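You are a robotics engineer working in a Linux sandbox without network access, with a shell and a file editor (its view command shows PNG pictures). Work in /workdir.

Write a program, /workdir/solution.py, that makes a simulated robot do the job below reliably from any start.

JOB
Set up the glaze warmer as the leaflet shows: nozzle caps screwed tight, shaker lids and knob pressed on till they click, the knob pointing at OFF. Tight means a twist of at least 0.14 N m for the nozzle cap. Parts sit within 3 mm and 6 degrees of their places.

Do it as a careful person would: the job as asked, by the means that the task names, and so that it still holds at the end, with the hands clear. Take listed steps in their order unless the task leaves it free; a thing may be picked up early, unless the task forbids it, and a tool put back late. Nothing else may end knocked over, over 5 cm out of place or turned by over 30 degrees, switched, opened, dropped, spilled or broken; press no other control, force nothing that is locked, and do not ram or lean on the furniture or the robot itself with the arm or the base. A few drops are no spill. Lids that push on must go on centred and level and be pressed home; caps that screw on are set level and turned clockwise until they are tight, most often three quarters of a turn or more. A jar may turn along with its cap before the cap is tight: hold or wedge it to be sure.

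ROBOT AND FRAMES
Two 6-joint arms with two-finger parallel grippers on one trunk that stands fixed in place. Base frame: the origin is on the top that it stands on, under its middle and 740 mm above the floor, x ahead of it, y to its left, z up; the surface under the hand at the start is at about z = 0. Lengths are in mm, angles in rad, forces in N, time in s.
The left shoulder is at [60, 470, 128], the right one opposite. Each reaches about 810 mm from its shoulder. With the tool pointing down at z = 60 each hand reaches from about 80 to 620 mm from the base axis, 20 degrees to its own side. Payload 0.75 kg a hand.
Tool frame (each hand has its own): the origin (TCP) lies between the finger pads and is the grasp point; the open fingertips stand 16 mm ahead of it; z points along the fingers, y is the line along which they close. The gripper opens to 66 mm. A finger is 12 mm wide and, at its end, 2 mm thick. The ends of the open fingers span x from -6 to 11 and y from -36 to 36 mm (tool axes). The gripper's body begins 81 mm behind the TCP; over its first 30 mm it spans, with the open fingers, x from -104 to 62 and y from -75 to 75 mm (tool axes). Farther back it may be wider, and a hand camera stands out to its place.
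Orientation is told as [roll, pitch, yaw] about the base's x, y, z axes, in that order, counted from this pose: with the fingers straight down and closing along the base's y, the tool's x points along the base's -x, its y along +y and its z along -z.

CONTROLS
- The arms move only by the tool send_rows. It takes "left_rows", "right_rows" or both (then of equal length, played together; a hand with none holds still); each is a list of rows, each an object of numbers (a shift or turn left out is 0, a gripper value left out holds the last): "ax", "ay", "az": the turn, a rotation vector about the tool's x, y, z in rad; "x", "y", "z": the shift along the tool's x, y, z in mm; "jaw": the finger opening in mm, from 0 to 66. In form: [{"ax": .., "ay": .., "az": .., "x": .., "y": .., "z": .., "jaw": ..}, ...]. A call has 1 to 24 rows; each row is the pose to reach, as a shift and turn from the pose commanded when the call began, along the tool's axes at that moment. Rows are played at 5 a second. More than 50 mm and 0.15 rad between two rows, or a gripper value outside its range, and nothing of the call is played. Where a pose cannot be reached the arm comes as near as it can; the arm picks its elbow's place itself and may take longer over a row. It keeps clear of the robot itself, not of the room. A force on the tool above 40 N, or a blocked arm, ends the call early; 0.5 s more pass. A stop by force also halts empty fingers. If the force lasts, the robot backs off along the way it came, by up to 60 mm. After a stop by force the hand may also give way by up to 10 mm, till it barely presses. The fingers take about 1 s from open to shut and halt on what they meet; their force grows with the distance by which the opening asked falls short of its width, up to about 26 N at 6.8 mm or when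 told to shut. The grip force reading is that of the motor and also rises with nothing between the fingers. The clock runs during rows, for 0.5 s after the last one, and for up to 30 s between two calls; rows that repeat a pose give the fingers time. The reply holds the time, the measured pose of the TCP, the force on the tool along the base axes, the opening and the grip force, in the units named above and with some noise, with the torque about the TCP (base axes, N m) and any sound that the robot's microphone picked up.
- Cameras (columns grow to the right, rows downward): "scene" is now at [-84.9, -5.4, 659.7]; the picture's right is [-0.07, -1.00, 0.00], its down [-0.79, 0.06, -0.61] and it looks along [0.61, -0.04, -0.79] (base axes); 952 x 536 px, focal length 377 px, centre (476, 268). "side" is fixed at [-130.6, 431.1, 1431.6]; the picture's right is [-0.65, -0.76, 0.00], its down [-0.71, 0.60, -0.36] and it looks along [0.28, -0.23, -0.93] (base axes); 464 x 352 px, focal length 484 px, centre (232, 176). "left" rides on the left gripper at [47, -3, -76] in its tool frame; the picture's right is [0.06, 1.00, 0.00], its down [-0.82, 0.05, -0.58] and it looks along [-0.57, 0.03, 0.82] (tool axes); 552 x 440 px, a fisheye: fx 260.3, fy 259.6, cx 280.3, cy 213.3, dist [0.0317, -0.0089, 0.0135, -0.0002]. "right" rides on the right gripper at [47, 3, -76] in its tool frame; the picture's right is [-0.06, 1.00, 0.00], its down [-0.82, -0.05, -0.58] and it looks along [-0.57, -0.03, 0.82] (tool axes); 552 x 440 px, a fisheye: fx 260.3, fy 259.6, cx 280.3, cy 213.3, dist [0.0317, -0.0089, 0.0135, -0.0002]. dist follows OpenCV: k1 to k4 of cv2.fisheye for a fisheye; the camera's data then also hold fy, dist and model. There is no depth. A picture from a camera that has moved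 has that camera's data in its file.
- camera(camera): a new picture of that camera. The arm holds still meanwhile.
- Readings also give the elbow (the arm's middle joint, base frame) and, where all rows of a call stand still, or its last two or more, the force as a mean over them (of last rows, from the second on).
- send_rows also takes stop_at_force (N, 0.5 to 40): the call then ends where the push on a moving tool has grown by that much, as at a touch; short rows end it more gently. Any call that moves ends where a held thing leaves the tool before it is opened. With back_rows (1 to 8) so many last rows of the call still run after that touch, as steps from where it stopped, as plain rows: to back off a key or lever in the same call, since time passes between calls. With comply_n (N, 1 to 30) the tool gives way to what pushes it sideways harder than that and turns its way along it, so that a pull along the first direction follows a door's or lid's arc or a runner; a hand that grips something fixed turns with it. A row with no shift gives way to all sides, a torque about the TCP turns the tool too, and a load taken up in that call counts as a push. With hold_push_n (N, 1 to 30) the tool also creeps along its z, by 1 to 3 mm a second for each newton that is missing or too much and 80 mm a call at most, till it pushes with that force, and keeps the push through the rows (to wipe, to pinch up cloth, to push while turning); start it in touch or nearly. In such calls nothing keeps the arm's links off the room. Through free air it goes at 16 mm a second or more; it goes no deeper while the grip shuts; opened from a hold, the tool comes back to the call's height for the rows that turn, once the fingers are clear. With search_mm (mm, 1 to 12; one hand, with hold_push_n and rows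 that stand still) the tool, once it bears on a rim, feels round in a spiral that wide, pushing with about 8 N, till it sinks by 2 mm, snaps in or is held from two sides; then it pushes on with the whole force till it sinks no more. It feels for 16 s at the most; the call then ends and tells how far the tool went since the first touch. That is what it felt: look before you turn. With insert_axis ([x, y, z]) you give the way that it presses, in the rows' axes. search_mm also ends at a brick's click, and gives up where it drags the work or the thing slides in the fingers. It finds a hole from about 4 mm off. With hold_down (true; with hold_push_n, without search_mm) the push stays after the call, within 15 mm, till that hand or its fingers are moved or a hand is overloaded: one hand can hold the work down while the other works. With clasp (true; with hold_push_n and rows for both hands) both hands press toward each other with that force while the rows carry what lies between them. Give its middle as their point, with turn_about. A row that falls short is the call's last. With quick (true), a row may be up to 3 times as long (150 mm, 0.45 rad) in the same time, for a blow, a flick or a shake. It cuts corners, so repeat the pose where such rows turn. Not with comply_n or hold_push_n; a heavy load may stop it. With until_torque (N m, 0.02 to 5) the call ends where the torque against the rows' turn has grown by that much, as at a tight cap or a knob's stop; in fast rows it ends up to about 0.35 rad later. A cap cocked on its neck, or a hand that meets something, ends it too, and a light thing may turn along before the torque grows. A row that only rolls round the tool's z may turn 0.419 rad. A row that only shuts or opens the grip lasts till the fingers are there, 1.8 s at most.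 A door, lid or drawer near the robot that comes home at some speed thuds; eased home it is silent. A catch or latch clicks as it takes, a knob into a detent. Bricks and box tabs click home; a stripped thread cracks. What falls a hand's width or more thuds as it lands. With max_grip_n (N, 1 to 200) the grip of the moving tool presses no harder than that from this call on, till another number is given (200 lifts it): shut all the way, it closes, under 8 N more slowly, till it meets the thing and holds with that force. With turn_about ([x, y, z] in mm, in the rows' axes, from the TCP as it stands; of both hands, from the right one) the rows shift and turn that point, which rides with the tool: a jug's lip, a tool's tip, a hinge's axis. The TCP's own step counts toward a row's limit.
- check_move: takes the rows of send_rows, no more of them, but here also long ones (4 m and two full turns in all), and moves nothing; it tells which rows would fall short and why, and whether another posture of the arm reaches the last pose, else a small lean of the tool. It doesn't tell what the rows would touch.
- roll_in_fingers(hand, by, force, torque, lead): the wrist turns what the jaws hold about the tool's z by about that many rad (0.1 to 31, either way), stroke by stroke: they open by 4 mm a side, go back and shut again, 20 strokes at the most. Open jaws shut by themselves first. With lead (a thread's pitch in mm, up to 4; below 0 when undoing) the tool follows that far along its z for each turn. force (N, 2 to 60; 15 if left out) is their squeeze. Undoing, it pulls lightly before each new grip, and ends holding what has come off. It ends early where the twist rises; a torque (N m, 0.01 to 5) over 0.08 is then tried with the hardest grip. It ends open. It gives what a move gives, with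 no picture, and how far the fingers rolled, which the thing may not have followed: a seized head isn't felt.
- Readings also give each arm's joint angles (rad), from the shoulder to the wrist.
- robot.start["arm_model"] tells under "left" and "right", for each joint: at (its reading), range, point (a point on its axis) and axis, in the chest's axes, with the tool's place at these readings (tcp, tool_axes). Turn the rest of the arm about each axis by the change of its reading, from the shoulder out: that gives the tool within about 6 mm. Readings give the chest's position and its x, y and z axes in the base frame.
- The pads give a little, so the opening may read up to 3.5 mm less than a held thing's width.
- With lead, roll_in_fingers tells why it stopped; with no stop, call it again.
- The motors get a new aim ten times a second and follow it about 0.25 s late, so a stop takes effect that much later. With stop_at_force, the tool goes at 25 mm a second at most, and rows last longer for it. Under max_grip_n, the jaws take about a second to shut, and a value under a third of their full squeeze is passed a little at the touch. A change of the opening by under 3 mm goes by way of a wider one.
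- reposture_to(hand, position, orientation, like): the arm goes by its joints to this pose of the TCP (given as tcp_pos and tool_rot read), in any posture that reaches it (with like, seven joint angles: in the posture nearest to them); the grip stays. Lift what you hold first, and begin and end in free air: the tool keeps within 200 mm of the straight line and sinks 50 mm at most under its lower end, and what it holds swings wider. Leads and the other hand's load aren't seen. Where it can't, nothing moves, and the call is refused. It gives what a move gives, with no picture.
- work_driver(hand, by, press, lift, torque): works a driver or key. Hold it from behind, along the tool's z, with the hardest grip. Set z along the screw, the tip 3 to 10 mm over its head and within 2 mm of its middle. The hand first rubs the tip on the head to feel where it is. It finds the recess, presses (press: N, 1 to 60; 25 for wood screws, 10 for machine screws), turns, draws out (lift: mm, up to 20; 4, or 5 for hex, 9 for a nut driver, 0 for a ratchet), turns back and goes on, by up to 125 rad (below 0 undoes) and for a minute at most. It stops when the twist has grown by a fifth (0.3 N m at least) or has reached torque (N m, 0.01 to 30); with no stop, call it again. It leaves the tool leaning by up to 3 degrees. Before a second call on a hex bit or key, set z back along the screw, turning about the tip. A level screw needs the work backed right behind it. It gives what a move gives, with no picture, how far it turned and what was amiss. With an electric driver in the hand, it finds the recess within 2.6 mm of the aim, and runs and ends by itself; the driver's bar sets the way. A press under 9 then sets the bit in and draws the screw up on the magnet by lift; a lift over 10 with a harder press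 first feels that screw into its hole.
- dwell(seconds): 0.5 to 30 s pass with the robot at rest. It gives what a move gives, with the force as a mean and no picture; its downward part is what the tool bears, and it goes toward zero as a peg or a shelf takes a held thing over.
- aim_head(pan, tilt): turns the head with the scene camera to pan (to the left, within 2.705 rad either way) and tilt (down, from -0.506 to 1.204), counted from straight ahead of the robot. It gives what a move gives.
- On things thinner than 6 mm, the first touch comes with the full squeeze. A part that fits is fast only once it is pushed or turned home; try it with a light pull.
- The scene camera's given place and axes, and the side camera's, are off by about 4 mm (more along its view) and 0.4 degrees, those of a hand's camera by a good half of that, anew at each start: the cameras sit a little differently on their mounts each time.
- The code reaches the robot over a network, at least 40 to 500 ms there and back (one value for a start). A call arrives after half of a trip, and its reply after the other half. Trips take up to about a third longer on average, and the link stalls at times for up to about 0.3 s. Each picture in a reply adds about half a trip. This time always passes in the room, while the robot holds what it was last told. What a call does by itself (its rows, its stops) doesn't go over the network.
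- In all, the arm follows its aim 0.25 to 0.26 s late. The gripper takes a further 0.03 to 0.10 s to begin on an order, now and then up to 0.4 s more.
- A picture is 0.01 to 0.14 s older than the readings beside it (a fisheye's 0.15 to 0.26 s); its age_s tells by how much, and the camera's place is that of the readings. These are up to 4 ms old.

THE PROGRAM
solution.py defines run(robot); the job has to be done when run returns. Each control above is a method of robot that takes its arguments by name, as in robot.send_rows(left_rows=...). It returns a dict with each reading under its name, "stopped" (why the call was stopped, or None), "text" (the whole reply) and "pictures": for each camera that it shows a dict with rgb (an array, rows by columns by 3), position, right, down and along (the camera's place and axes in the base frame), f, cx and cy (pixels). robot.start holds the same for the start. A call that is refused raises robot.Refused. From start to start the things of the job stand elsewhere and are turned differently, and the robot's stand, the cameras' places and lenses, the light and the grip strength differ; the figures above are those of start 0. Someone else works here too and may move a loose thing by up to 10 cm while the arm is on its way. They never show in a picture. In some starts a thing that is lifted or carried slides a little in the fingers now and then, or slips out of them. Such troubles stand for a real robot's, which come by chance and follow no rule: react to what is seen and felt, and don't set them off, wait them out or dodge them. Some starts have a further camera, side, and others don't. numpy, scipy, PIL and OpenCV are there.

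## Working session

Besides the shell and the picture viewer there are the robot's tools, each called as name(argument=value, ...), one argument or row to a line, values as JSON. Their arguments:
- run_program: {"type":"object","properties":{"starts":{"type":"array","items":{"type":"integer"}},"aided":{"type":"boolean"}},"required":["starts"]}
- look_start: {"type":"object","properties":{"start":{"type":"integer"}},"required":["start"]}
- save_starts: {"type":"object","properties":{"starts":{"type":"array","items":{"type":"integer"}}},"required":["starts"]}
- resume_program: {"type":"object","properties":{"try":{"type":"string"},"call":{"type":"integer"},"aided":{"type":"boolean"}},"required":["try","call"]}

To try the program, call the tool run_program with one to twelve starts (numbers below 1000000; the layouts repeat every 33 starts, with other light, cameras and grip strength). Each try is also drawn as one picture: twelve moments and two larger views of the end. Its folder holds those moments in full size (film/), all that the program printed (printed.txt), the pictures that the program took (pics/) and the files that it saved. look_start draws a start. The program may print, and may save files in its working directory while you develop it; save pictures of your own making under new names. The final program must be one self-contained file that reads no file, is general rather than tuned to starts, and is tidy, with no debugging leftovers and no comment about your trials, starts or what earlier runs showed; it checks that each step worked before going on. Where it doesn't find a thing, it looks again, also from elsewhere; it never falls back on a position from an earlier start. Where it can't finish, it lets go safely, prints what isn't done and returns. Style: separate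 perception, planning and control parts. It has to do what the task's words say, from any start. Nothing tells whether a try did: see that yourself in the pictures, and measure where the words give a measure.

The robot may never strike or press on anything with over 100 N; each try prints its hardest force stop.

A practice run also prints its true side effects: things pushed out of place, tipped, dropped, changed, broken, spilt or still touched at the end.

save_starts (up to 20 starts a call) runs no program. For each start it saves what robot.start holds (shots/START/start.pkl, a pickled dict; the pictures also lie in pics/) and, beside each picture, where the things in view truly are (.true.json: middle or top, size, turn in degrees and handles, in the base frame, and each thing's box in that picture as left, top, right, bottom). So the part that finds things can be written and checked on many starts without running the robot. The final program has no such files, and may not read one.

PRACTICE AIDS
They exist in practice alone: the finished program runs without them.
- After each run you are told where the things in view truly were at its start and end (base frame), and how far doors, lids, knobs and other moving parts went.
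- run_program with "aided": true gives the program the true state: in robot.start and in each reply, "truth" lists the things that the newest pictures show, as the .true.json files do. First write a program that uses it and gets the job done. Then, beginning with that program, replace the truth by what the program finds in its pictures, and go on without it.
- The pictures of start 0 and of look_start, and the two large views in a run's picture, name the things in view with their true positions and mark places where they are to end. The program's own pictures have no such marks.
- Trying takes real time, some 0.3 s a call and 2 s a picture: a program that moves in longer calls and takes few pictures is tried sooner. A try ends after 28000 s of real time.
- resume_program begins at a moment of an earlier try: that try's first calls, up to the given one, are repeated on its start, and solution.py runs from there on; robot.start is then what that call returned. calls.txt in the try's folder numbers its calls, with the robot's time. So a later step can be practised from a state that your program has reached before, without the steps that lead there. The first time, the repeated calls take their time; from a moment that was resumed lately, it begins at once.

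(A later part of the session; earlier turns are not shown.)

```bash
cd /workdir && cat src/h_control.py
```

```text
# ======================================================================================
# Control: moving an arm
# ======================================================================================

class Setback(Exception):
    """Something didn't go as planned; the step is taken up again from what can be seen."""


class Friction:
    """How far each joint's command has to lead for the joint to move: a sag under the arm's weight,
    plus or minus a dead zone.  A Kalman filter per joint follows how both differ from the usual."""
    WIDTHS = np.array([3, 17, 7, 5.5, 5, 5.5]) * 1e-3

    def __init__(self):
        self.state = np.zeros((6, 2))
        self.covariance = np.tile(np.diag([0.3, 0.2]) ** 2, (6, 1, 1))

    def lead(self, joints, directions):
        outward = np.sin(joints[1] + Chain.CRANK)
        sag = np.array([0, -13 - 19 * outward, -5, 0, -1, 0]) * 1e-3 + self.WIDTHS * self.state[:, 0]
        return sag + directions * self.WIDTHS * ([1, 0.76 + 0.41 * outward, 1, 1, 1, 1] + self.state[:, 1])

    def forget(self, share):
        self.covariance += share * np.diag([0.25, 0.08]) ** 2

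    def observe(self, joints, directions, command):
        """Learns from where the joints came to rest; a direction of 0 stands for one that is unknown."""
        surplus = command - joints - self.lead(joints, directions)
        # A nearly straight arm may bend its elbow otherwise than asked, with the tool just where it should be.
        surplus -= surplus[2] / (1 + (joints[2] / 1.15) ** 6) * np.array([0, -0.5, 1, 0, -0.5, 0])
        surplus = np.clip(surplus / self.WIDTHS, -0.7, 0.7)
        for joint in np.flatnonzero(directions):
            row = np.array([1, directions[joint]])
            gain = self.covariance[joint] @ row / (row @ self.covariance[joint] @ row + 0.13 ** 2)
            self.state[joint] = np.clip(self.state[joint] + gain * surplus[joint], [-3, -0.6], [3, 0.8])
            self.covariance[joint] -= np.outer(gain, row @ self.covariance[joint])


class Arm:
    """Drives one hand along paths of joint angles, making up for the friction of its joints."""
    STIFFNESS = np.array([43, 250, 240, 10.4, 37, 10.4])     # N m per rad
    ROW_FIELDS = ("x", "y", "z", "ax", "ay", "az", "jaw")

    def __init__(self, drives, hand):
        self.drives, self.hand, self.chain = drives, hand, hand.chain
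        self.friction = Friction()
        self.command, self.anchored = hand.joints.copy(), False

    def anchor(self):
        """Rows count from the pose last commanded; this makes that pose known again without moving the arm."""
        command = self.hand.joints + self.friction.lead(self.hand.joints, 0)
        tool = self.chain.forward(command)
        with contextlib.suppress(Setback):
            self.drives.call("reposture_to", hand=self.hand.name, position=tool[:3, 3].tolist(),
                             orientation=Rotation.from_matrix(tool[:3, :3] @ DOWN).as_euler("xyz").tolist(),
                             like=np.insert(command, 2, 0).tolist())
            self.command, self.anchored = command, True

    def send(self, commands, jaw=None, **options):
        """Plays joint commands as rows, with further rows between those that lie too far apart."""
        rows = [self.command]
        for command in np.clip(commands, self.chain.LOW - 0.03, self.chain.HIGH + 0.02):
            step = twist_between(self.chain.forward(rows[-1]), self.chain.forward(command))
            count = int(max(length(step[3:]) / 48.5, length(step[:3]) / 0.146)) + 1
            rows += list(np.linspace(rows[-1], command, count + 1)[1:])
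        for batch in np.array_split(np.array(rows[1:]), (len(rows) + 22) // 24):
            moves = inverse(self.chain.forward(self.command)) @ self.chain.forward(batch)
            values = [np.r_[move[:3, 3], turn_vector(move[:3, :3]), [] if jaw is None else [jaw]] for move in moves]
            named = [dict(zip(self.ROW_FIELDS, row.tolist())) for row in values]
            self.drives.call("send_rows", **{f"{self.hand.name}_rows": named}, **options)
            self.command = batch[-1]

    def _paced(self, path, speed):
        """Postures along a path, one for each row: gently away, at `speed` mm a row, and gently in."""
        path = finely(np.vstack(path), 0.01)
        tools = self.chain.forward(path)
        twists = np.array([twist_between(a, b) for a, b in zip(tools, tools[1:])])
        steps = np.maximum(length(twists[:, 3:]), 310 * length(twists[:, :3])) + 1e-6
        covered = np.cumsum(steps) - steps / 2
        times = np.r_[0, np.cumsum(steps / np.minimum(speed, 6 + 0.8 * np.minimum(covered, steps.sum() - covered)))]
        rows = np.linspace(0, times[-1], int(np.ceil(times[-1])) + 1)
        return np.array([np.interp(rows, times, angles) for angles in path.T]).T

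    def _leading(self, postures):
        """The commands under which the joints pass through these postures, and the way that each joint
        last turns (0 where it turns too little to tell)."""
        commands, last, run = [self.command], postures[0], np.zeros(6)
        for posture in postures[1:]:
            step = np.where(abs(posture - last) > 0.0005, posture - last, 0)
            commands.append(np.where(step, posture + self.friction.lead(posture, np.sign(step)), commands[-1]))
            last, run = last + step, np.where(step * run < 0, step, run + step)
        return commands[1:], np.sign(run) * (abs(run) > 0.004)

    def _follow(self, postures, free, **options):
        commands, directions = self._leading(postures)
        self.send(commands + commands[-1:], **options)
        self.friction.forget(0.05 + min(2 * length((postures[-1] - postures[0])[1:5]), 1))
        #D note('  mv', self.hand.name[0], len(postures), 'dq', (postures[-1]-postures[0])*1e3, 'miss', (self.hand.joints-postures[-1])*1e3, 'lead', (self.command-self.hand.joints)*1e3, ''.join('-0+'[int(d)+1] for d in directions), 'free' if free else 'touch', 'F%.0f' % length(np.array(DEV.last[self.hand.name+'_force'])))
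        if free:
            self.friction.observe(self.hand.joints, directions, self.command)
            self.anchored &= abs(self.hand.joints - postures[-1]).max() < 0.04

    def move(self, *legs, speed=44, free=True, **options):
        """Follows paths of postures, with a halt after each.  In `free` air the friction is learnt from
        how the joints end."""
        if not self.anchored:
            self.anchor()
        starts = [self.hand.joints] + [leg[-1] for leg in legs]
        self._follow(np.vstack([self._paced(path, speed) for path in zip(starts, legs)]), free, **options)

    def run_up(self, start, goal):
        """Comes to a posture with every joint in motion, which ends more exactly than a small step would."""
        if not self.anchored:
            self.anchor()
        start = goal - np.where(goal < start, -1, 1) * np.maximum(abs(goal - start), 0.005)
        self._follow([*self._paced([self.hand.joints, start], 14), start, goal], free=True)

    def press(self, joints, force):
        """Bears down in this posture on what the tool touches, with this force in N."""
        rates = self.chain.jacobian(joints, carry(self.chain.forward(joints), PINCH))[5] / 1000
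        leads = -force * rates / self.STIFFNESS
        self.send([joints + leads + self.friction.lead(joints, np.clip(leads / 0.003, -1, 1))] * 2)

    def grip(self, gap, force=200):
        self.send([self.command] * 2, gap, max_grip_n=force)
        self.friction.forget(1)


class Drives:
    """Passes calls on to the robot and keeps the hands' readings up to date.  `clicked` tells that a part
    was heard to snap on, and not to pop off again since; `knocks` counts the stops by force."""

    def __init__(self, robot, world):
        self.robot, self.clicked, self.knocks = robot, False, 0
        self.arms = {hand: Arm(self, hand) for hand in world.hands}

    def call(self, name, **arguments):
        try:
            reply = getattr(self.robot, name)(**arguments)
        except self.robot.Refused as refusal:
            reply = {"stopped": f"refused: {refusal}"}
        for sound in re.findall("snap|click|pop", str(reply.get("heard"))):
            self.clicked = sound != "pop"
        trouble = reply["stopped"] or "out of reach" in reply["text"] and "a pose was out of reach"
        for hand, arm in self.arms.items():
            if f"{hand.name}_tcp_pos" in reply:
                hand.read(reply)
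            if trouble:
                arm.command, arm.anchored = hand.joints.copy(), False
        if trouble:
            self.knocks += "force" in trouble or "blocked" in trouble
            raise Setback(trouble)
        return reply
```

```bash
cd /workdir && cat src/g_plan.py
```

```text
# ======================================================================================
# Planning: clearance, grips, stop-overs and routes
# ======================================================================================

class Cloud:
    """Points on a moving shape, in clusters so that far ones can be skipped."""

    def __init__(self, points, count):
        seeds = farthest_apart(points, count)
        groups = [points[cdist(points, seeds).argmin(1) == k] for k in range(len(seeds))]
        self.points = np.array([np.resize(group, (max(map(len, groups)), 3)) for group in groups], np.float32)
        self.middles = (self.points.min(1) + self.points.max(1)) / 2
        self.radii = length(self.points - self.middles[:, None]).max(1)


@functools.cache
def finger_cloud(gap):
    tip, root = FINGER_SOLIDS
    points = np.r_[tip.corners, tip.points[tip.points[:, 2] > -36], farthest_apart(root.points, 30)] + Y * gap / 2
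    return Cloud(np.r_[points, points * [1, -1, 1]], 12)


@functools.cache
def load_cloud(kind):
    return Cloud(kind.outside, 6)


GRIPPER_CLOUD = Cloud(np.vstack([box_points(box, 17) for box in GRIPPER_BOXES]), 24)
FAR = 25.0


class Room:
    """Tells how far one arm and its load keep from everything else, up to FAR.  With `alone`, the other
    arm is taken to be parked."""

    def __init__(self, world, hand, without=(), alone=False):
        self.hand, other = hand, world.other(hand)
        posture = PARKED if alone else other.joints
        self.obstacles = [(world.warmer.pose, box) for box in ROOM_BOUNDS]
        self.obstacles += [(thing.pose, box) for thing in (world.warmer, world.leaflet, *world.standing())
                           if thing not in without for box in thing.kind.bounds]
        self.obstacles += [(other.tool_at(posture), (*box, 0)) for box in (*GRIPPER_BOXES, (-28, 28, -58, 58, -82, 16))]
        self.obstacles += [(pose(position=middle), (-radius, radius) * 3 + (radius,))
                           for middle, radius in zip(other.link_balls(posture)[8:], other.LINK_RADII[8:])]
        posts = sorted([*ROBOT_POSTS, MAST], key=lambda post: post[1] * hand.chain.shoulder[1])
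        self.obstacles += [(np.eye(4), (x - r, x + r, y - r, y + r, 0, top, r)) for x, y, r, top in posts]
        self.own_foot = sum(post[1] * hand.chain.shoulder[1] > 0 for post in posts)

    def gaps(self, cloud, poses):
        """The distance of a cloud from each obstacle (columns) for each pose (rows)."""
        result = np.full((len(poses), len(self.obstacles)), FAR)
        middles = carry(poses, cloud.middles)
        for column, (frame, box) in enumerate(self.obstacles):
            back = inverse(frame)
            rows, groups = np.nonzero(box_distance(carry(back, middles), box) < cloud.radii + FAR)
            if len(rows):
                points = carry((back @ poses[rows]).astype(np.float32), cloud.points[groups])
                np.minimum.at(result[:, column], rows, box_distance(points, np.float32(box)).min(1))
        return result

    def link_gaps(self, joints):
        """The distance of the arm from each obstacle but its own foot, for each posture."""
        balls = self.hand.link_balls(joints)
        return np.transpose([(box_distance(carry(inverse(frame), balls), box) - self.hand.LINK_RADII).min(1)
                             for frame, box in self.obstacles[:-self.own_foot]])

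    def body_gap(self, tools, joints):
        """The least distance of the gripper's body and of the arm, for each pose."""
        return np.c_[self.link_gaps(joints), self.gaps(GRIPPER_CLOUD, tools)].min(1)

    def foot_gap(self, joints, opening):
        """How far the gripper is from being kept off the arm's own foot, in each posture and on its way up."""
        chain = self.hand.chain
        balls, foot = (np.r_[half, half * [1, -1, 1, 1]]
                       for half in (np.r_[FINGER_BALLS + [0, opening / 2, 0, 0], BODY_BALLS], FOOT_BALLS))
        apart = (carry(chain.forward(joints), balls[:, :3]) - chain.shoulder * [1, 1, 0])[..., None, :] - foot[:, :3]
        return (length(np.maximum(apart, [-np.inf, -np.inf, 0])) - balls[:, 3:] - foot[:, 3]).min((-1, -2))

    def all_gaps(self, joints, opening):
        """The distances of all pieces of the arm and of its load from each obstacle, for each posture."""
        hand, tools = self.hand, self.hand.tool_at(joints)
        gaps = np.c_[self.link_gaps(joints), self.gaps(GRIPPER_CLOUD, tools), self.foot_gap(joints, opening),
                     self.gaps(finger_cloud(round(opening)), tools)]
        return np.c_[gaps, self.gaps(load_cloud(hand.load.kind), tools @ hand.hold)] if hand.load else gaps


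def within_reach(hand, tool, pivot=PINCH):
    """Joint angles for a tool pose; where it is out of reach, the tool leans outward about `pivot`."""
    point = carry(tool, pivot)
    sideways = unit(cross(point - hand.chain.shoulder, Z))
    leans = turn(np.outer(np.linspace(0, 1, 40) ** 1.6 * 1.2, sideways))
    joints = hand.joints_for(pose(leans, point - leans @ point) @ tool)
    if abs(joints[0, 5]) > 2.5:
        joints[:, 5] = joints[0, 5] + wrapped(joints[:, 5] - joints[0, 5])
    slack = hand.chain.slack(joints * [1, 1, 1, 1, 1, 0])
    return np.clip(joints[np.minimum(slack, 0).argmax()], hand.chain.LOW, hand.chain.HIGH)


def straight(hand, start, end, step=12):
    """Postures that take the tool from one pose to another, with the fingertips on a straight line."""
    start, end = (tool @ pose(position=PINCH) for tool in (start, end))
    twist = twist_between(start, end)
    count = int(max(length(twist[3:]) / step, length(twist[:3]) / 0.15)) + 1
    path = np.array([within_reach(hand, twisted(start, twist * k / count) @ pose(position=-PINCH)) for k in range(count + 1)])
    path[:, 5] = np.clip(np.unwrap(path[:, 5]), hand.chain.LOW[5], hand.chain.HIGH[5])
    return path


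def finely(path, step=0.04):
    return np.vstack([path[:1]] + [np.linspace(a, b, int(abs((b - a) * [1, 1, 1, 0.6, 0.6, 0.3]).max() / step) + 2)[1:]
                                   for a, b in zip(path, path[1:])])


PARKED = np.array([0.0, -0.45, 1.55, 0.0, 1.75, 0.0])
# Shoulder, elbow, forearm roll and wrist pitch for swinging the arm round: held high, and drawn in.
RAISED, TUCKED = [-0.1, 1.2, 0, 1.85], [-0.75, 1.9, 0, 1.75]


def swung(shape, start, end):
    """Postures between two others in which the arm swings round in this shape."""
    return [np.r_[joints[0], shape, (start[5] + end[5]) / 2] for joints in (start, end)]


def aside(waist, start, end):
    """Postures between two others that swing the arm aside and turn the wrist there."""
    return [np.r_[waist, joints[1:]] for joints in (start, end)]


DETOURS = [lambda start, end: [], *(functools.partial(swung, shape) for shape in (RAISED, TUCKED)),
           *(functools.partial(aside, waist) for waist in (0.2, 0.6))]


def rising(hand, joints, slant, plumb):
    """Postures that lift the tool from this one in steps of 12 mm: straight up by `plumb`, and then, if the
    arm is folded, at a slant away from its shoulder."""
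    tool = hand.tool_at(joints)
    outward = slant * (joints[2] > 1.8) * unit((tool[:3, 3] - hand.chain.shoulder) * [1, 1, 0])
    path = np.array([within_reach(hand, shifted(tool, height * Z + max(height - plumb, 0) * outward))
                     for height in np.arange(0, max(350 - tool[2, 3], 1), 12)])
    path[:, 5] = np.clip(np.unwrap(path[:, 5]) - path[0, 5] + joints[5], hand.chain.LOW[5], hand.chain.HIGH[5])
    return np.r_[[joints], path[1:]]


def ways_up(room, joints):
    """Three ways of lifting the tool; those that keep the elbow off the walls come first."""
    ways = [rising(room.hand, joints, *shape) for shape in ((0, 0), (0.4, 24), (0.9, 24), (1.1, 0))]
    return sorted(ways, key=lambda way: -min(room.link_gaps(way).min(), 10))[:3]


def route(world, hand, goal, opening, lift):
    """Paths of postures, up, across and down to the goal, that rise by at least `lift` at both ends and else
    keep as low as is safe; None if all would hit something."""
    room, ends = Room(world, hand), np.array([hand.joints, goal])
    levels, best, least_lack = hand.tool_at(ends)[:, 2, 3], None, np.inf
    at_ends = np.maximum(room.all_gaps(ends, opening), [[-np.inf], [0]])
    lifts = zip(*(ways_up(room, end) for end in ends))
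    for detour, rises, height in itertools.product(DETOURS, lifts, range(int(min(levels.min() + lift, 340)), 370, 30)):
        up, down = (rise[:1 + int(max(height - level, lift) / 12)] for rise, level in zip(rises, levels))
        legs = [finely(np.array(leg)) for leg in (up, [up[-1], *detour(up[-1], down[-1]), down[-1]], down[::-1]) if len(leg) > 1]
        places, gaps = hand.chain.forward(np.vstack(legs))[:, :3, 3], room.all_gaps(np.vstack(legs), opening)
        offsets = [places - place for place in places[[0, -1]]]
        needed, wanted = (np.min([gap - 3 + 0.3 * np.maximum(length(offset * weights) - 10, 0)[:, None]
                                  for gap, offset in zip(at_ends, offsets)], axis=0) for weights in (1, [2, 2, 1]))
        brush = max((np.minimum(needed - 5, 2) - gaps).max(), 0)
        lack = length(np.maximum(np.minimum(wanted, 22) - gaps, 0).max(0)) + 20 * brush
        if lack < least_lack - 1 and brush < 5:
            best, least_lack = legs, lack
        if least_lack < 1:
            break
    return best


def viewpoint(world, hand, target, distance):
    """A free posture in which a hand's camera has the target well above the fingertips, or None."""
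    room, offset = Room(world, hand), (target - hand.chain.shoulder) * [1, 1, 0]
    sight = hand.mount[:3, 3] + distance * unit([-0.2, 0, 1])
    for lean in np.clip((length(offset) - 200) / 448, -0.3, 0.3) + np.array([0, -0.2, 0.2, -0.4, -0.6]):
        rotation = about(2, heading(offset)) @ about(1, -lean) @ DOWN
        joints = within_reach(hand, pose(rotation, target - rotation @ sight), sight)
        wrist = hand.chain.links(joints)[2][-1]
        if (wrist - hand.chain.shoulder) @ unit(offset) > 70 and room.all_gaps(joints[None], FULL_GAP).min() > 20:
            return joints
    return None


def stand_off(room, tool, distance):
    """The tool's pose drawn back along its fingers, by `distance` or as far as there is room."""
    poses = tool @ pose(position=np.outer([1, 0.75, 0.5], -distance * Z))
    joints = np.array([within_reach(room.hand, drawn) for drawn in poses])
    return poses[np.minimum(room.body_gap(room.hand.tool_at(joints), joints), 10).argmax()]


def best_opening(room, tool, width):
    """How wide the fingers had best open round a part, between its neighbours."""
    joints = within_reach(room.hand, tool)

    def cost(gap):
        return crowding(room.gaps(finger_cloud(round(gap)), tool[None]), 8, np.inf).sum() \
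            + 3 * crowding(room.foot_gap(joints, gap), 16, np.inf) - 0.1 * gap

    return min((min(width + extra, FULL_GAP) for extra in (22, 16, 12, 9)), key=cost)


def turning(hand, tool, centre, angle, sink=0.0):
    """Postures that turn the tool clockwise about the upright through `centre`, by `angle` or as far as
    the joints go, and the angle that they cover."""
    shares = np.linspace(0, 1, int(abs(angle) / 0.08) + 2)
    path = hand.joints_for(np.array([shifted(turned_about(tool, -angle * share * Z, centre), -sink * share * Z)
                                     for share in shares]))
    path[:, 5] = np.unwrap(np.r_[hand.joints[5], path[:, 5]])[1:]
    slack = hand.chain.slack(path)
    count = np.argmax(np.r_[slack < min(slack[0], 0.03) - 0.01, True])
    return np.clip(path[:count], hand.chain.LOW, hand.chain.HIGH), angle * shares[count - 1]


def screwing_grip(world, cap):
    """The hand, and its grip on a seated cap, that turn the cap farthest in one stroke."""
    options = []
    for hand in world.hands:
        room = Room(world, hand, without=[cap], alone=True)
        for grip in grips(*CAP_GRIP, (0,), (0, 4, 8, 12, 18)):
            tools = pose(about(2, -0.1 * np.arange(126)), cap.pose[:3, 3]) @ grip.pose
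            joints = hand.joints_for(tools, 1)
            free = (hand.chain.slack(joints) > 0.12) & (room.all_gaps(joints, grip.width + 14).min(1) > 2)
            blocked = np.flatnonzero(np.r_[True, ~free, True])
            first, count = blocked[np.diff(blocked).argmax()], np.diff(blocked).max() - 1
            if count:
                merit = 0.1 * count + 2 * joints[first, 2] + 6 * tilt_of(grip.pose)
                options.append((merit, hand, Grip(inverse(cap.pose) @ tools[first], grip.width)))
    return max(options, key=lambda option: option[0], default=(0, None, None))[1:]


@dataclass(eq=False)
class Stop:
    """A pose at which a part is taken or left.  It is let go in the pose `arrival` if that differs,
    and comes straight down over the last `depth`.  Fingers that come at it with a `cant` tip it
    square to their pads as they shut."""
    pose: np.ndarray
    arrival: np.ndarray = None
    depth: float = 6.0
    cost: float = 0.0
    strictness: float = 1.0
    cant: float = 0.0

    def tools(self, grip_poses, taking):
        canted = turned_about(np.eye(4), self.cant * X, PINCH)
        return (self.pose if taking or self.arrival is None else self.arrival) @ grip_poses @ canted


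@dataclass(eq=False)
class Transfer:
    """One hand takes a part with a grip and leaves it at `stop`, with the tool at `release`."""
    hand: Hand
    grip: Grip
    stop: Stop
    release: np.ndarray
    cost: float


class Planner:
    """Finds the cheapest way of getting a part to its seat, if need be by setting it down on the way
    to stand it up or to pass it to the other hand."""
    STOP_COST = 5.0

    def __init__(self, world, part, whim=0.0):
        """With `whim`, the grips' costs are blurred by up to so much, so that another plan gets its turn."""
        self.world, self.part, self.kind = world, part, part.kind
        holders = [hand for hand in world.hands if hand.load is part]
        choices = [Grip(inverse(hand.hold), hand.gap + 1.5) for hand in holders] or self.kind.grips
        self.rooms = [Room(world, hand, without=[part], alone=True) for hand in holders or world.hands]
        self.grips = self.kind.spins[:, None] @ np.array([grip.pose for grip in choices])
        self.widths, self.faces, costs = np.array([(grip.width, grip.face, grip.cost) for grip in choices]).T
        self.penalties = costs / 2 + whim * RANDOM.random(self.grips.shape[:2])

    def grip_costs(self, room, stops, taking):
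        """The cost of each grip at each stop, indexed by stop, spin and grip."""
        hand = room.hand
        tools = np.array([stop.tools(self.grips, taking) for stop in stops])
        costs = np.full(tools.shape[:3], np.inf)
        index = np.array(np.nonzero((tools[..., 2, 2] < -0.45) & (abs(tools[..., 2, 1]) < 0.55)))
        index = index[:, hand.chain.slack(hand.chain.solve(tools[tuple(index)])) > -0.4]
        tools = tools[tuple(index)]
        if not len(tools):
            return costs
        depth = np.array([stop.depth for stop in stops])[index[0]]
        joints, above = hand.joints_for(tools, 1), hand.joints_for(shifted(tools, np.outer(depth + 4, Z)), 1)
        slack = np.minimum(hand.chain.slack(joints), hand.chain.slack(above))
        keep = (slack > 0.02) & (abs(joints[:, 5]) < 2.7)
        index, tools, joints, slack = index[:, keep], tools[keep], joints[keep], slack[keep]
        strictness = np.array([stop.strictness for stop in stops])[index[0]]
        lean, stretch = np.arccos(-tools[:, 2, 2].clip(-1, 1)), np.maximum(1.1 - joints[:, 2], 0)
        total = strictness * ((lean / 0.6) ** 2 + 3 * stretch ** 2) + (tools[:, 2, 1] / 0.25) ** 2 \
            + 4 * np.maximum(1 - slack / 0.35, 0) ** 2 + 0.05 * joints[:, 5] ** 2 + 0.3 * joints[:, 3] ** 2
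        drawn_back = room.link_gaps(hand.chain.solve(tools @ pose(position=-30 * Z))).min(1)
        total += crowding(np.minimum(room.body_gap(tools, joints) - 2, drawn_back + 8), 14)
        spans = self.widths[index[2]] + self.faces[index[2]] * np.abs([stop.cant for stop in stops])[index[0]]
        total[spans > FULL_GAP] = np.inf
        for span in np.unique(spans):
            same, opening = np.flatnonzero((spans == span) & np.isfinite(total)), round(min(span + 9, FULL_GAP))
            total[same] += crowding(room.gaps(finger_cloud(opening), tools[same]), 8, 5).sum(1) \
                + 3 * crowding(room.foot_gap(joints[same], opening), 16, 3)
        costs[tuple(index)] = total
        return costs + self.penalties

    def spots(self, count):
        """Level places with room all round, spread over the table, with a cost for each."""
        places = lattice(np.arange(110, 520, 20), np.arange(-520, 521, 20), [0])
        rim = (self.kind.radius * 0.6 + 14) * about(2, np.arange(8) * np.pi / 4)[:, 0]
        ground = self.world.ground(places[:, None] + rim)
        places[:, 2] = ground[:, 0]
        places = places[(np.ptp(ground, axis=1) == 0) & (ground[:, 0] <= BOARD_TOP)]
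        free = np.min([box_distance(carry(inverse(frame), places * [1, 1, 0] + 15 * Z), box)
                       for frame, box in self.rooms[0].obstacles if frame is not self.world.warmer.pose or box[5] > BOARD_TOP], axis=0)
        free -= self.kind.radius * 0.6
        spots = []
        while len(spots) < count and free.max() > 22:
            best = (np.minimum(free, 60) - 0.04 * abs(places[:, 1])).argmax()
            spots.append((places[best], 3 * max(1 - free[best] / 60, 0)))
            free[length(places - places[best]) < 75] = -1e3
        return spots

    def stopovers(self, thorough):
        """Poses in which the part can be set down on the way: upright, and if `thorough` also lying."""
        kind, stops = self.kind, []
        for place, cost in self.spots(14):
            for rest in kind.rests[:2 if thorough and not kind.squat else 1]:
                turns = 8 if rest[2, 2] < 0.99 else max(12 // kind.folds, 1)
                for rotation in about(2, np.arange(turns) * np.pi / (4 if rest[2, 2] < 0.99 else 6)) @ rest:
                    stops.append(Stop(self.world.lowered(kind, pose(rotation, place - rotation @ kind.centre)), cost=cost))
            if thorough and kind.squat:
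                for upright, axis in itertools.product(stops[-turns::2], about(2, np.arange(6) * np.pi / 3)[:, 0]):
                    arrival = self.world.lowered(kind, turned_about(upright.pose, axis * 35 * DEG, place))
                    stops.append(Stop(upright.pose, arrival, cost=cost + 2))
        return self._fitting(stops)

    def _fitting(self, stops):
        """Those stops at which the whole part is over level ground and clear of other things."""
        poses = np.reshape([stop.pose for stop in stops], (-1, 4, 4))
        outline = carry(poses, self.kind.centre + 1.1 * (self.kind.outside - self.kind.centre))
        clear = self.rooms[0].gaps(load_cloud(self.kind), shifted(poses, 12 * Z)).min(1) > 10
        return list(itertools.compress(stops, clear & (np.ptp(self.world.ground(outline), axis=1) == 0)))

    def transfer(self, goal):
        """The first transfer of the best sequence, or None if there is none."""
        best, starts = None, [Stop(squared(self.part), cost=60 * cant ** 2, cant=cant) for cant in (0, 0.25, -0.25, 0.42, -0.42)]
        for depth in range(3):
            if best is None or best.cost > depth * self.STOP_COST + 3:
                stops = self.stopovers(thorough=depth > 1) if depth else []
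                best = self._cheapest(starts, stops, goal) or best
        return best

    def onward(self, goal=None):
        """The transfer for a part that is already held: to the goal if that is easy, else to the table."""
        transfer = goal and self._easiest([goal])
        if transfer and transfer.cost < 3 * self.STOP_COST:
            return transfer
        hanging = about(2, np.arange(4) * np.pi / 2) @ DOWN @ self.rooms[0].hand.hold[:3, :3]
        stops = self.stopovers(thorough=True)
        stops += self._fitting([Stop(self.world.lowered(self.kind, pose(rotation, place - rotation @ self.kind.centre)), cost=cost + 20)
                                for place, cost in self.spots(14) for rotation in hanging])
        return self._easiest(stops) or transfer

    def _easiest(self, stops):
        costs = self.grip_costs(self.rooms[0], stops, False)[..., 0] + [[stop.cost] for stop in stops]
        if not np.isfinite(costs.min()):
            return None
        target, spin = np.unravel_index(costs.argmin(), costs.shape)
        left = stops[target].tools(self.grips[spin, 0], False)
        return Transfer(self.rooms[0].hand, Grip(self.grips[0, 0], self.widths[0]), stops[target], left, costs.min())

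    def _cheapest(self, starts, stopovers, goal):
        ends, count = [*stopovers, goal], len(starts)
        taking = np.array([self.grip_costs(room, starts + stopovers, True) for room in self.rooms])
        leaving = np.array([self.grip_costs(room, ends, False) for room in self.rooms])
        tolls = np.array([stop.cost + self.STOP_COST for stop in stopovers] + [0])
        onward = np.r_[np.full(len(stopovers), np.inf), 0]
        for _ in range(3):
            rest = leaving.min(2) + (tolls + onward)[:, None]
            totals = taking.min(2) + rest.min(1, keepdims=True)
            onward[:-1] = totals[:, count:].min((0, 2))
        totals = totals[:, :count] + [[start.cost] for start in starts]
        if not np.isfinite(totals.min()):
            return None
        side, start, grip = np.unravel_index(totals.argmin(), totals.shape)
        end = rest[side, :, grip].argmin()
        taken = starts[start].tools(self.grips[taking[side, start, :, grip].argmin(), grip], True)
        left = ends[end].tools(self.grips[leaving[side, end, :, grip].argmin(), grip], False)
        #D if start: note(' cant', self.kind.name, starts[start].cant)
        chosen = Grip(inverse(self.part.pose) @ taken, self.widths[grip], spare=self.faces[grip] * abs(starts[start].cant))
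        return Transfer(self.world.hands[side], chosen, ends[end], left, totals.min())


def crowding(gaps, comfortable, brush=0.0):
    """The cost of coming so close; an overlap by up to `brush` just nudges a thing aside."""
    return np.where(gaps > -brush, 4 * np.maximum(1 - gaps / comfortable, 0) ** 2 + 3 * np.maximum(-gaps, 0), np.inf)


def squared(part):
    """A part's pose; a round one is spun about its axis till its y axis is level."""
    return part.pose @ pose(about(2, heading(-part.pose[2]))) if part.kind.folds == ROUND else part.pose


# ======================================================================================
# Planning: the leaflet's steps
# ======================================================================================

@dataclass(eq=False)
class Gate:
    """An opening that a part's foot meets `height` above its seat and is tried into by `stroke`.  A long
    part is slanted `along` and `across` itself so that one edge or corner goes in first; it is pushed
    against the walls and then levelled.  If its middle is `guided` already, it is turned instead of
    shifted across."""
    height: float
    stroke: float
    along: float = 0.0
    across: float = 0.0
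    guided: bool = False

    def way_in(self, kind, seated, shoulder):
        """The part's poses from just above the opening into it."""
        slants, halves = np.array([self.along, self.across]), kind.bounds[0, [1, 3]]
        sides = np.sign(slants) * np.sign((shoulder - seated[:3, 3]) @ seated[:3, :2])

        def at(shares, up, outward):
            """The pose with these shares of the slants, and the lowest corner so far up and outward."""
            slopes, shift = slants * shares, sides * outward
            yaw = self.guided * sides[0] * shift[1] / halves[0]
            return seated @ pose(about(2, yaw) @ turn(cross(Z, np.r_[sides * slopes, 0])),
                                 (shift[0], 0 if self.guided else shift[1], self.height + slopes @ halves + up))

        if not slants.any():
            return [at(0, 6, 0), at(0, -self.stroke, 0)]
        dip = -1.3 * (slants * halves)[slants > 0].min()
        way = [at(1, 4.5, -3), at(1, dip, -3), at(1, dip, 1.5)]
        if self.along:
            return way + [at((1, 0), dip, (2, 1)), at(0, -self.stroke, (1.5, 0))]
        return way + [at(0, -self.stroke, 0)]


@dataclass(eq=False)
class Seat:
    """Where a part belongs: at `offset` in its host's frame.  `part` is the one that has been seen to
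    sit there; it is `fast` once it has clicked or is tight.  A cap has been `turned` and has `sunk` so far."""
    label: str
    kind: Kind
    host: Thing
    offset: np.ndarray
    gates: list
    part: Thing = None
    fast: bool = False
    turned: float = 0.0
    sunk: float = 0.0
    tries: int = 0

    @property
    def done(self):
        return self.part is not None and (self.fast or self.kind not in (CAP, *PRESSED))

    @property
    def depth(self):
        return self.gates[0].height

    @property
    def pose(self):
        entry = self.host.pose @ shifted(self.offset, self.depth * Z)
        return pose(about(2, heading(entry[:3, 0])), entry[:3, 3] - self.depth * Z)

    @property
    def home(self):
        return shifted(self.pose, -self.sunk * Z)

    def stop(self):
        return Stop(self.pose, depth=self.depth, strictness=1 if self.kind is THERMOMETER else 4)

    def nearest(self, place):
        return nearest_spin(self.kind, self.pose, place)

    def foot_heights(self, place):
        """How far the points round the part's foot lie above their places."""
        return carry(place, self.kind.shell[self.kind.shell[:, 2] < 0.5])[:, 2] - self.pose[2, 3]

    def is_past(self, gate, place):
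        """Whether the part's foot is well inside a gate."""
        miss = twist_between(self.nearest(place), place)
        at_gate = miss[3:] + (gate.height - miss[5]) * place[:3, 2]
        return length(miss[:3]) < 28 * DEG and length(at_gate[:2]) < 9 \
            and self.foot_heights(place).max() < gate.height - 0.4 * gate.stroke


def seats_of(world):
    """The seats in the leaflet's order."""
    part = {thing.kind: thing for thing in world.parts}
    warmer, plate = world.warmer, part[PLATE]
    return [
        Seat("water insert", INSERT, warmer, pose(about(2, -np.pi / 2), (42.1, 0, 34)), [Gate(58, 15, 0.06, 0.17)]),
        Seat("well plate", PLATE, part[INSERT], pose(position=52 * Z), [Gate(34, 12, 0, 0.22), Gate(8.6, 9, 0.055, 0.12, True)]),
        Seat("thermometer", THERMOMETER, plate, pose(position=(88.7, 0, -38)), [Gate(42, 9)]),
        *[Seat(kind.name, kind, plate, pose(position=(x, 0, -48)), [Gate(52, 8)]) for kind, x in zip(BOTTLES, WELLS)],
        *[Seat(f"cap of the {kind.name}", CAP, part[kind], pose(position=111 * Z), [Gate(7, 7)]) for kind in BOTTLES],
        *[Seat(kind.name, kind, warmer, pose(position=ring), [Gate(11, 7)]) for kind, ring in zip(SHAKERS, RINGS)],
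        *[Seat(f"lid of the {kind.name}", LID, part[kind], pose(position=52 * Z), [Gate(8, 7)]) for kind in SHAKERS],
        Seat("heat knob", KNOB, warmer, pose(about(2, np.pi), SHAFT + 2 * Z), [Gate(10, 7)])]
```

```bash
cd /workdir && cat src/f_eyes.py
```

```text
# ======================================================================================
# Perception: taking pictures and keeping the world up to date
# ======================================================================================

SEARCH_ORDER = [[INSERT], [PLATE], BOTTLES, SHAKERS, [LID, CAP], [KNOB], [THERMOMETER]]
STANDARDS = (0.68, 0.66, 0.6, 0.55, 0.47)
# How far a load may be from where it was gripped, about the pinch: if it sits firm, and if it slides.
FIRM = spread([0.8 * DEG, 0.7 * DEG, 0.25 * DEG], [0.6, 0.3, 0.6])
SLIDE = spread([2 * DEG, 10 * DEG, 0.5 * DEG], [4, 0.5, 5])


def snug(kind):
    """How far a part may be from the middle of its seat when it sits in it."""
    return spread([0.3 / kind.radius, 0.3 / kind.radius, 2 / kind.radius], [0.8, 0.8, 0.6 if kind.squat else 0.2])


def blot(picture, points, margin):
    """Marks the convex shape round some points as unusable in a picture."""
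    if (((points - picture.eye) @ picture.pose[:3, 2]) > 1).all() or picture.lens is not None:
        mask = np.zeros(picture.valid.shape, np.uint8)
        outline = cv2.convexHull(np.clip(picture.project(points), -3000, 3000).astype(np.int32))
        cv2.fillConvexPoly(mask, outline, 1)
        cv2.polylines(mask, [outline], True, 1, 2 * margin + 1)
        picture.valid &= mask == 0


def blot_arm(picture, hand, own):
    """Marks what an arm hides as unusable; `own` tells that the picture is from its own camera."""
    tool = picture.pose @ inverse(hand.mount) if own else hand.tool
    ahead = own or unit(tool[:3, 3] - picture.eye) @ picture.pose[:3, 2] > 0.2
    for side, piece in itertools.product((-1, 1), FINGER_SOLIDS if ahead else ()):
        points = np.r_[piece.corners, piece.points]
        blot(picture, carry(tool, (points + Y * hand.gap / 2) * [1, side, 1]), 4 if own else 10)
    for box in GRIPPER_BOXES if ahead and not own else ():
        blot(picture, carry(tool, box_points(box, 200)), 10)
    mask = np.zeros(picture.valid.shape, np.uint8)
    mask[GRIPPER_ROW:] = own
    for middle, radius in zip(hand.link_balls(hand.joints)[:12 if own else None], hand.LINK_RADII):
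        if unit(middle - picture.eye) @ picture.pose[:3, 2] > 0.3:
            outline = picture.project(middle + radius * unit(box_points((-1, 1) * 3, 1)))
            cv2.fillConvexPoly(mask, cv2.convexHull(np.clip(outline, -3000, 3000).astype(np.int32)), 1)
    picture.valid &= mask == 0


def calibrate_mount(hand, pictures):
    """Finds where a hand's camera truly sits from the dark outlines of the fingers.  `pictures` are
    pairs of a picture and the gap between the fingers."""
    shares = np.linspace(0, 1, 8)[:, None, None]
    lines = (FINGER_LINES[:, 0] + shares * (FINGER_LINES[:, 1] - FINGER_LINES[:, 0])).reshape(-1, 3)
    along = np.tile(unit(FINGER_LINES[:, 1] - FINGER_LINES[:, 0]), (len(shares), 1))
    deviations = np.repeat([0.22 * DEG, 2.0], 3)

    def traced(error, shift=0.0):
        back = inverse(twisted(hand.told_mount, error * deviations))
        return np.array([[picture.project(carry(picture.pose @ back, (lines + shift * along + Y * gap / 2) * [1, side, 1]))
                          for side in (-1, 1)] for picture, gap in pictures])

    error = np.zeros(6)
    for reach in (18, 10, 5, 3):
        pixels = traced(error)
        outward = unit(traced(error, 0.1) - pixels)[..., ::-1] * [[[1, -1]], [[-1, 1]]]
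        steps = np.arange(-reach, reach + 0.1, 0.25)
        grey = np.array([sample(picture.contrast[..., 0].copy(), rows.reshape(-1, len(steps), 2)) - 30 for (picture, _), rows
                         in zip(pictures, pixels[..., None, :] + steps[:, None] * outward[..., None, :])])
        rise = ((grey[..., 14:] - grey[..., 8:-6]) * (grey[..., :-14] < 70)).reshape(pixels.shape[:-1] + (-1,))
        edges = pixels + steps[11:-3][rise.argmax(-1)][..., None] * outward
        outward *= (rise.max(-1) > 15)[..., None]
        error = least_squares(lambda guess: np.r_[((traced(guess) - edges) * outward).sum(-1).ravel(), 0.7 * guess],
                              error, loss="soft_l1", f_scale=0.7, max_nfev=15).x
    hand.mount = twisted(hand.told_mount, error * deviations)


class Eyes:
    """Takes pictures and keeps the world in step with them."""

    def __init__(self, call, world):
        self.call, self.world = call, world

    def _take(self, camera):
        return Picture(self.call("camera", camera=camera)["pictures"][camera])

    def _in_view(self, picture, things, share=0.3):
        return [thing for thing in things
                if picture.shows(picture.project(carry(thing.pose, thing.kind.outside))).mean() > share]

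    def overview(self):
        """A picture from the head, aligned with the warmer; None if the warmer isn't found.  If the
        warmer has been moved, the parts in it go along and the others have to be sought again."""
        world, picture = self.world, self._take("scene")
        told, before, known = picture.pose, world.warmer.pose, world.warmer.known
        for hand in world.hands:
            blot_arm(picture, hand, own=False)
        if known:
            fit([(picture, world.warmer)], [picture], world.scenery(), (4, 2.5, 1.5, 1))
            if Contour(picture, world.warmer, world.scenery()).support() > 0.5:
                return picture
        picture.pose, picture.doubt = told, CAMERA_DOUBT
        if not find_warmer(world, picture):
            world.warmer.pose, world.warmer.known = before, known
            return None
        for part in world.standing():
            part.pose, part.known = world.warmer.pose @ inverse(before) @ part.pose, part.seated
        return picture

    def confirm(self, hand, part):
        """Whether a part is seen to sit where it has been seated, and not better if it is taken to be
        shifted or to lean.  If it doesn't sit there, it is sought round there."""
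        place, part.doubt = part.pose, snug(part.kind)
        picture, scenery = self.look(hand, [part]), self.world.scenery()
        settled, starts, fits = (part.pose, part.doubt), [part.pose], []
        if part.support < 0.72:
            starts += [turned_about(place, 7 * DEG * axis, part.centre) for axis in about(2, np.arange(6) * np.pi / 3)[:, 0]]
        for start in starts:
            part.pose, part.doubt = start, spread(5 * DEG, 4)
            fit([(picture, part)], [part], scenery, (5, 3, 2, 1.3, 1))
            fits.append((np.nan_to_num(self._support(picture, part, scenery)), part.pose, part.doubt))
        loose, part.pose, part.doubt = max(fits, key=lambda result: result[0])
        miss = twist_between(nearest_spin(part.kind, place, part.pose), part.pose)
        #D note(' confirm', part.kind.name, '%.2f %.2f' % (part.support, loose), twist_between(place, settled[0])/UN, miss/UN)
        leans, astray = length(miss[:3]) > 4 * DEG, length(miss[3:]) > 3.5
        margin = 0.05 if leans and part.kind in BOTTLES else 0.22 if part.kind is THERMOMETER else 0.12
        if part.support < 0.5 or loose > part.support + margin and (leans or astray):
            part.seated, part.known = False, loose > 0.6
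            self.search([picture], [part], part.centre, 130)
        else:
            part.pose, part.doubt = settled
        return part.seated

    def look(self, hand, focus=()):
        """A picture from a hand.  It corrects the hand's pose, its load's, and those of the `focus` things.
        If little is where it should be, a second picture is taken and the hand is trusted less."""
        for leeway in (1, 2.5):
            picture = self._take(hand.name)
            if hand.mount is hand.told_mount:
                calibrate_mount(hand, [(picture, hand.gap)])
            picture.pose = hand.tool @ hand.mount
            for arm in self.world.hands:
                blot_arm(picture, arm, own=arm is hand)
            if hand.load:
                self._follow_load(hand, picture)
            missed = self._follow_hand(hand, picture, focus, leeway)
            if missed is not None:
                break
        for part in self.world.standing():
            if part in missed and not part.seated:
                part.known = False
                self.search([picture], [part], part.centre, 130)
                #D note('   MISSED', part.kind.name, 'refound' if part.known else 'lost', part.centre, 'focus' if part in focus else '')
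                part.known |= part not in focus
            if part in focus and part.kind.folds == 1 and not part.seated:
                self._try_reversed(picture, part)
            if part.seated and part.kind in BERTHS:
                self.world.confine(part)
        return picture

    def _try_reversed(self, picture, part):
        """Turns a nearly symmetric part end for end if it fits the picture better that way."""
        scenery, straight_on = self.world.scenery(), (part.pose, part.doubt)
        support = self._support(picture, part, scenery)
        part.pose, part.doubt = part.pose @ pose(about(2, np.pi)), part.doubt + spread([0, 0, 3 * DEG], [1.5, 1.5, 0])
        fit([(picture, part)], [part], scenery, (3, 2, 1.3, 1))
        #D note('   reversed', part.kind.name, '%.2f %.2f' % (support, self._support(picture, part, scenery)))
        if not self._support(picture, part, scenery) > support + 0.02:
            part.pose, part.doubt = straight_on

    def _follow_load(self, hand, picture):
        """Fits the load where it was gripped; if it fits clearly better elsewhere, it has slid."""
        tool, load, scenery = hand.tool, hand.load, self.world.scenery()
        axes = block_diag(tool[:3, :3], tool[:3, :3])

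        def doubt_at(point, doubt):
            arm = lever(point - carry(tool, PINCH)) @ axes
            return arm @ doubt @ arm.T

        def fitted(start, doubt, blurs):
            load.pose, load.doubt = start, doubt_at(start[:3, 3], doubt)
            fit([(picture, load)], [load], scenery, blurs)
            return Contour(picture, load, scenery).support(), inverse(tool) @ load.pose

        load.pose = expected = tool @ hand.seized
        twist = best_twist(picture, [load], scenery, doubt_at(picture.eye, SLIDE))
        slid = [fitted(start, SLIDE / 3, (4, 2.5, 1.5, 1))
                for start in (expected, picture.pose @ inverse(twisted(picture.pose, twist)) @ expected)]
        load.support, hand.hold = fitted(tool @ hand.seized, FIRM, (2.5, 1.5, 1))
        if max(support for support, _ in slid) < 0.6 > load.support:
            slid += [fitted(turned_about(expected, angle * DEG * tool[:3, 1], carry(tool, PINCH)), SLIDE / 2, (7, 4, 2.5, 1.5, 1))
                     for angle in (-80, -60, -45, -30, -15, 15, 30, 45, 60, 80)]
        support, hold = max(slid, key=lambda result: result[0])
        #D note('   load %.2f' % load.support, twist_between(hand.seized, hand.hold)/UN, '%.2f' % support, twist_between(hand.seized, hold)/UN)
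        margin = min(0.05 + 0.25 * length(twist_between(hand.seized, hold)[:3]), 0.13) if support > 0.66 else 0.2
        if support > load.support + margin:
            hand.take_hold(load, hold)
            load.support, hand.hold = support, hold
        load.pose = tool @ hand.hold
        for box in load.kind.bounds:
            points = np.vstack([solid.points for solid in load.solids])
            blot(picture, carry(load.pose, points[box_distance(points, box) < 0.5]), 3)

    def _follow_hand(self, hand, picture, focus, leeway):
        """Fits the camera to the warmer and the nearest parts, and returns those that aren't there.
        Without extra `leeway` for the hand's pose, a poor fit is dropped and None is returned."""
        world, told, scenery = self.world, picture.pose, self.world.scenery()
        before = hand.drift.at(hand.joints), leeway ** 2 * (2 * hand.drift.doubt(hand.joints) + spread(0.1 * DEG, 0.5 * leeway))
        arm = lever(picture.eye - hand.tool[:3, 3])
        doubt = arm @ before[1] @ arm.T
        # Little but glare shows of the insert once it sits in the warmer.
        plain = [part for part in world.standing() if part in focus or not (part.seated and part.kind is INSERT)]
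        marks = sorted(self._in_view(picture, plain, 0.15),
                       key=lambda part: (part not in focus, length(part.centre - picture.eye)))[:7]
        priors = {part: (part.pose, part.doubt + (spread(0.1 * DEG, 0.12) if part.seated else spread([0, 0, DEG], [1, 1, 0])))
                  for part in marks}
        # A part that is to be gripped has to show clearly, or nearly as clearly as it did before.
        needed = {part: 0.4 if part.seated or part not in focus else 0.47 if 0.6 < part.support < 0.8 else 0.56 for part in marks}
        start = twisted(told, best_twist(picture, [world.warmer, *marks], scenery, doubt + spread(0, 1)))
        while True:
            picture.pose, picture.doubt = start, doubt
            fit([(picture, thing) for thing in (world.warmer, *marks)], [picture, *self._reset(marks, priors)],
                scenery, (3.5, 2, 1.3, 1), means={picture: told})
            for thing in (world.warmer, *marks):
                thing.support = self._support(picture, thing, scenery)
            #D note('   look', hand.name[0], twist_between(told, picture.pose)/UN, 'sd', np.sqrt(np.diag(picture.doubt))/UN, ' '.join(f'{p.kind.name[:4]}{p.support:.2f}' for p in (world.warmer, *marks)), 'AGAIN' if leeway > 1 else '')
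            if leeway == 1 and np.nansum([thing.support - 0.55 for thing in (world.warmer, *marks)]) < 0:
                self._reset(marks, priors)
                return None
            absent = [part for part in marks if part.support < needed[part]]
            if not absent:
                break
            marks = [part for part in marks if part not in self._reset(absent, priors)]
        back = np.linalg.inv(arm)
        after = twist_between(hand.chain.forward(hand.joints), picture.pose @ inverse(hand.mount)), back @ picture.doubt @ back.T
        if not world.warmer.support < 0.4:
            hand.drift.learn(hand.joints, before, after)
        return [part for part in (*self._in_view(picture, priors, 0.6), *focus) if part not in marks]

    @staticmethod
    def _reset(parts, priors):
        for part in parts:
            part.pose, part.doubt = priors[part]
        return parts

    @staticmethod
    def _support(picture, thing, scenery):
        """The share of a thing's contour that lies on edges; NaN if too little of it is in view."""
        contour = Contour(picture, thing, scenery)
        return contour.support(1.5) if contour.extent.sum() > (400 if thing.kind is WARMER else 60) else np.nan

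    def search(self, pictures, parts, near=(0, 0, 0), within=np.inf):
        """Looks for missing parts in pictures: the large and plain ones first, and ever less strictly."""
        world = self.world
        bodies = world.scenery() + [Body([TABLE_TOP], world.warmer.pose)]
        search = Search(world, [Evidence(picture, bodies) for picture in pictures])
        for standard, group in itertools.product(STANDARDS, SEARCH_ORDER):
            search.find([part for part in parts if part.kind in group], standard, near, within)
        return search
```

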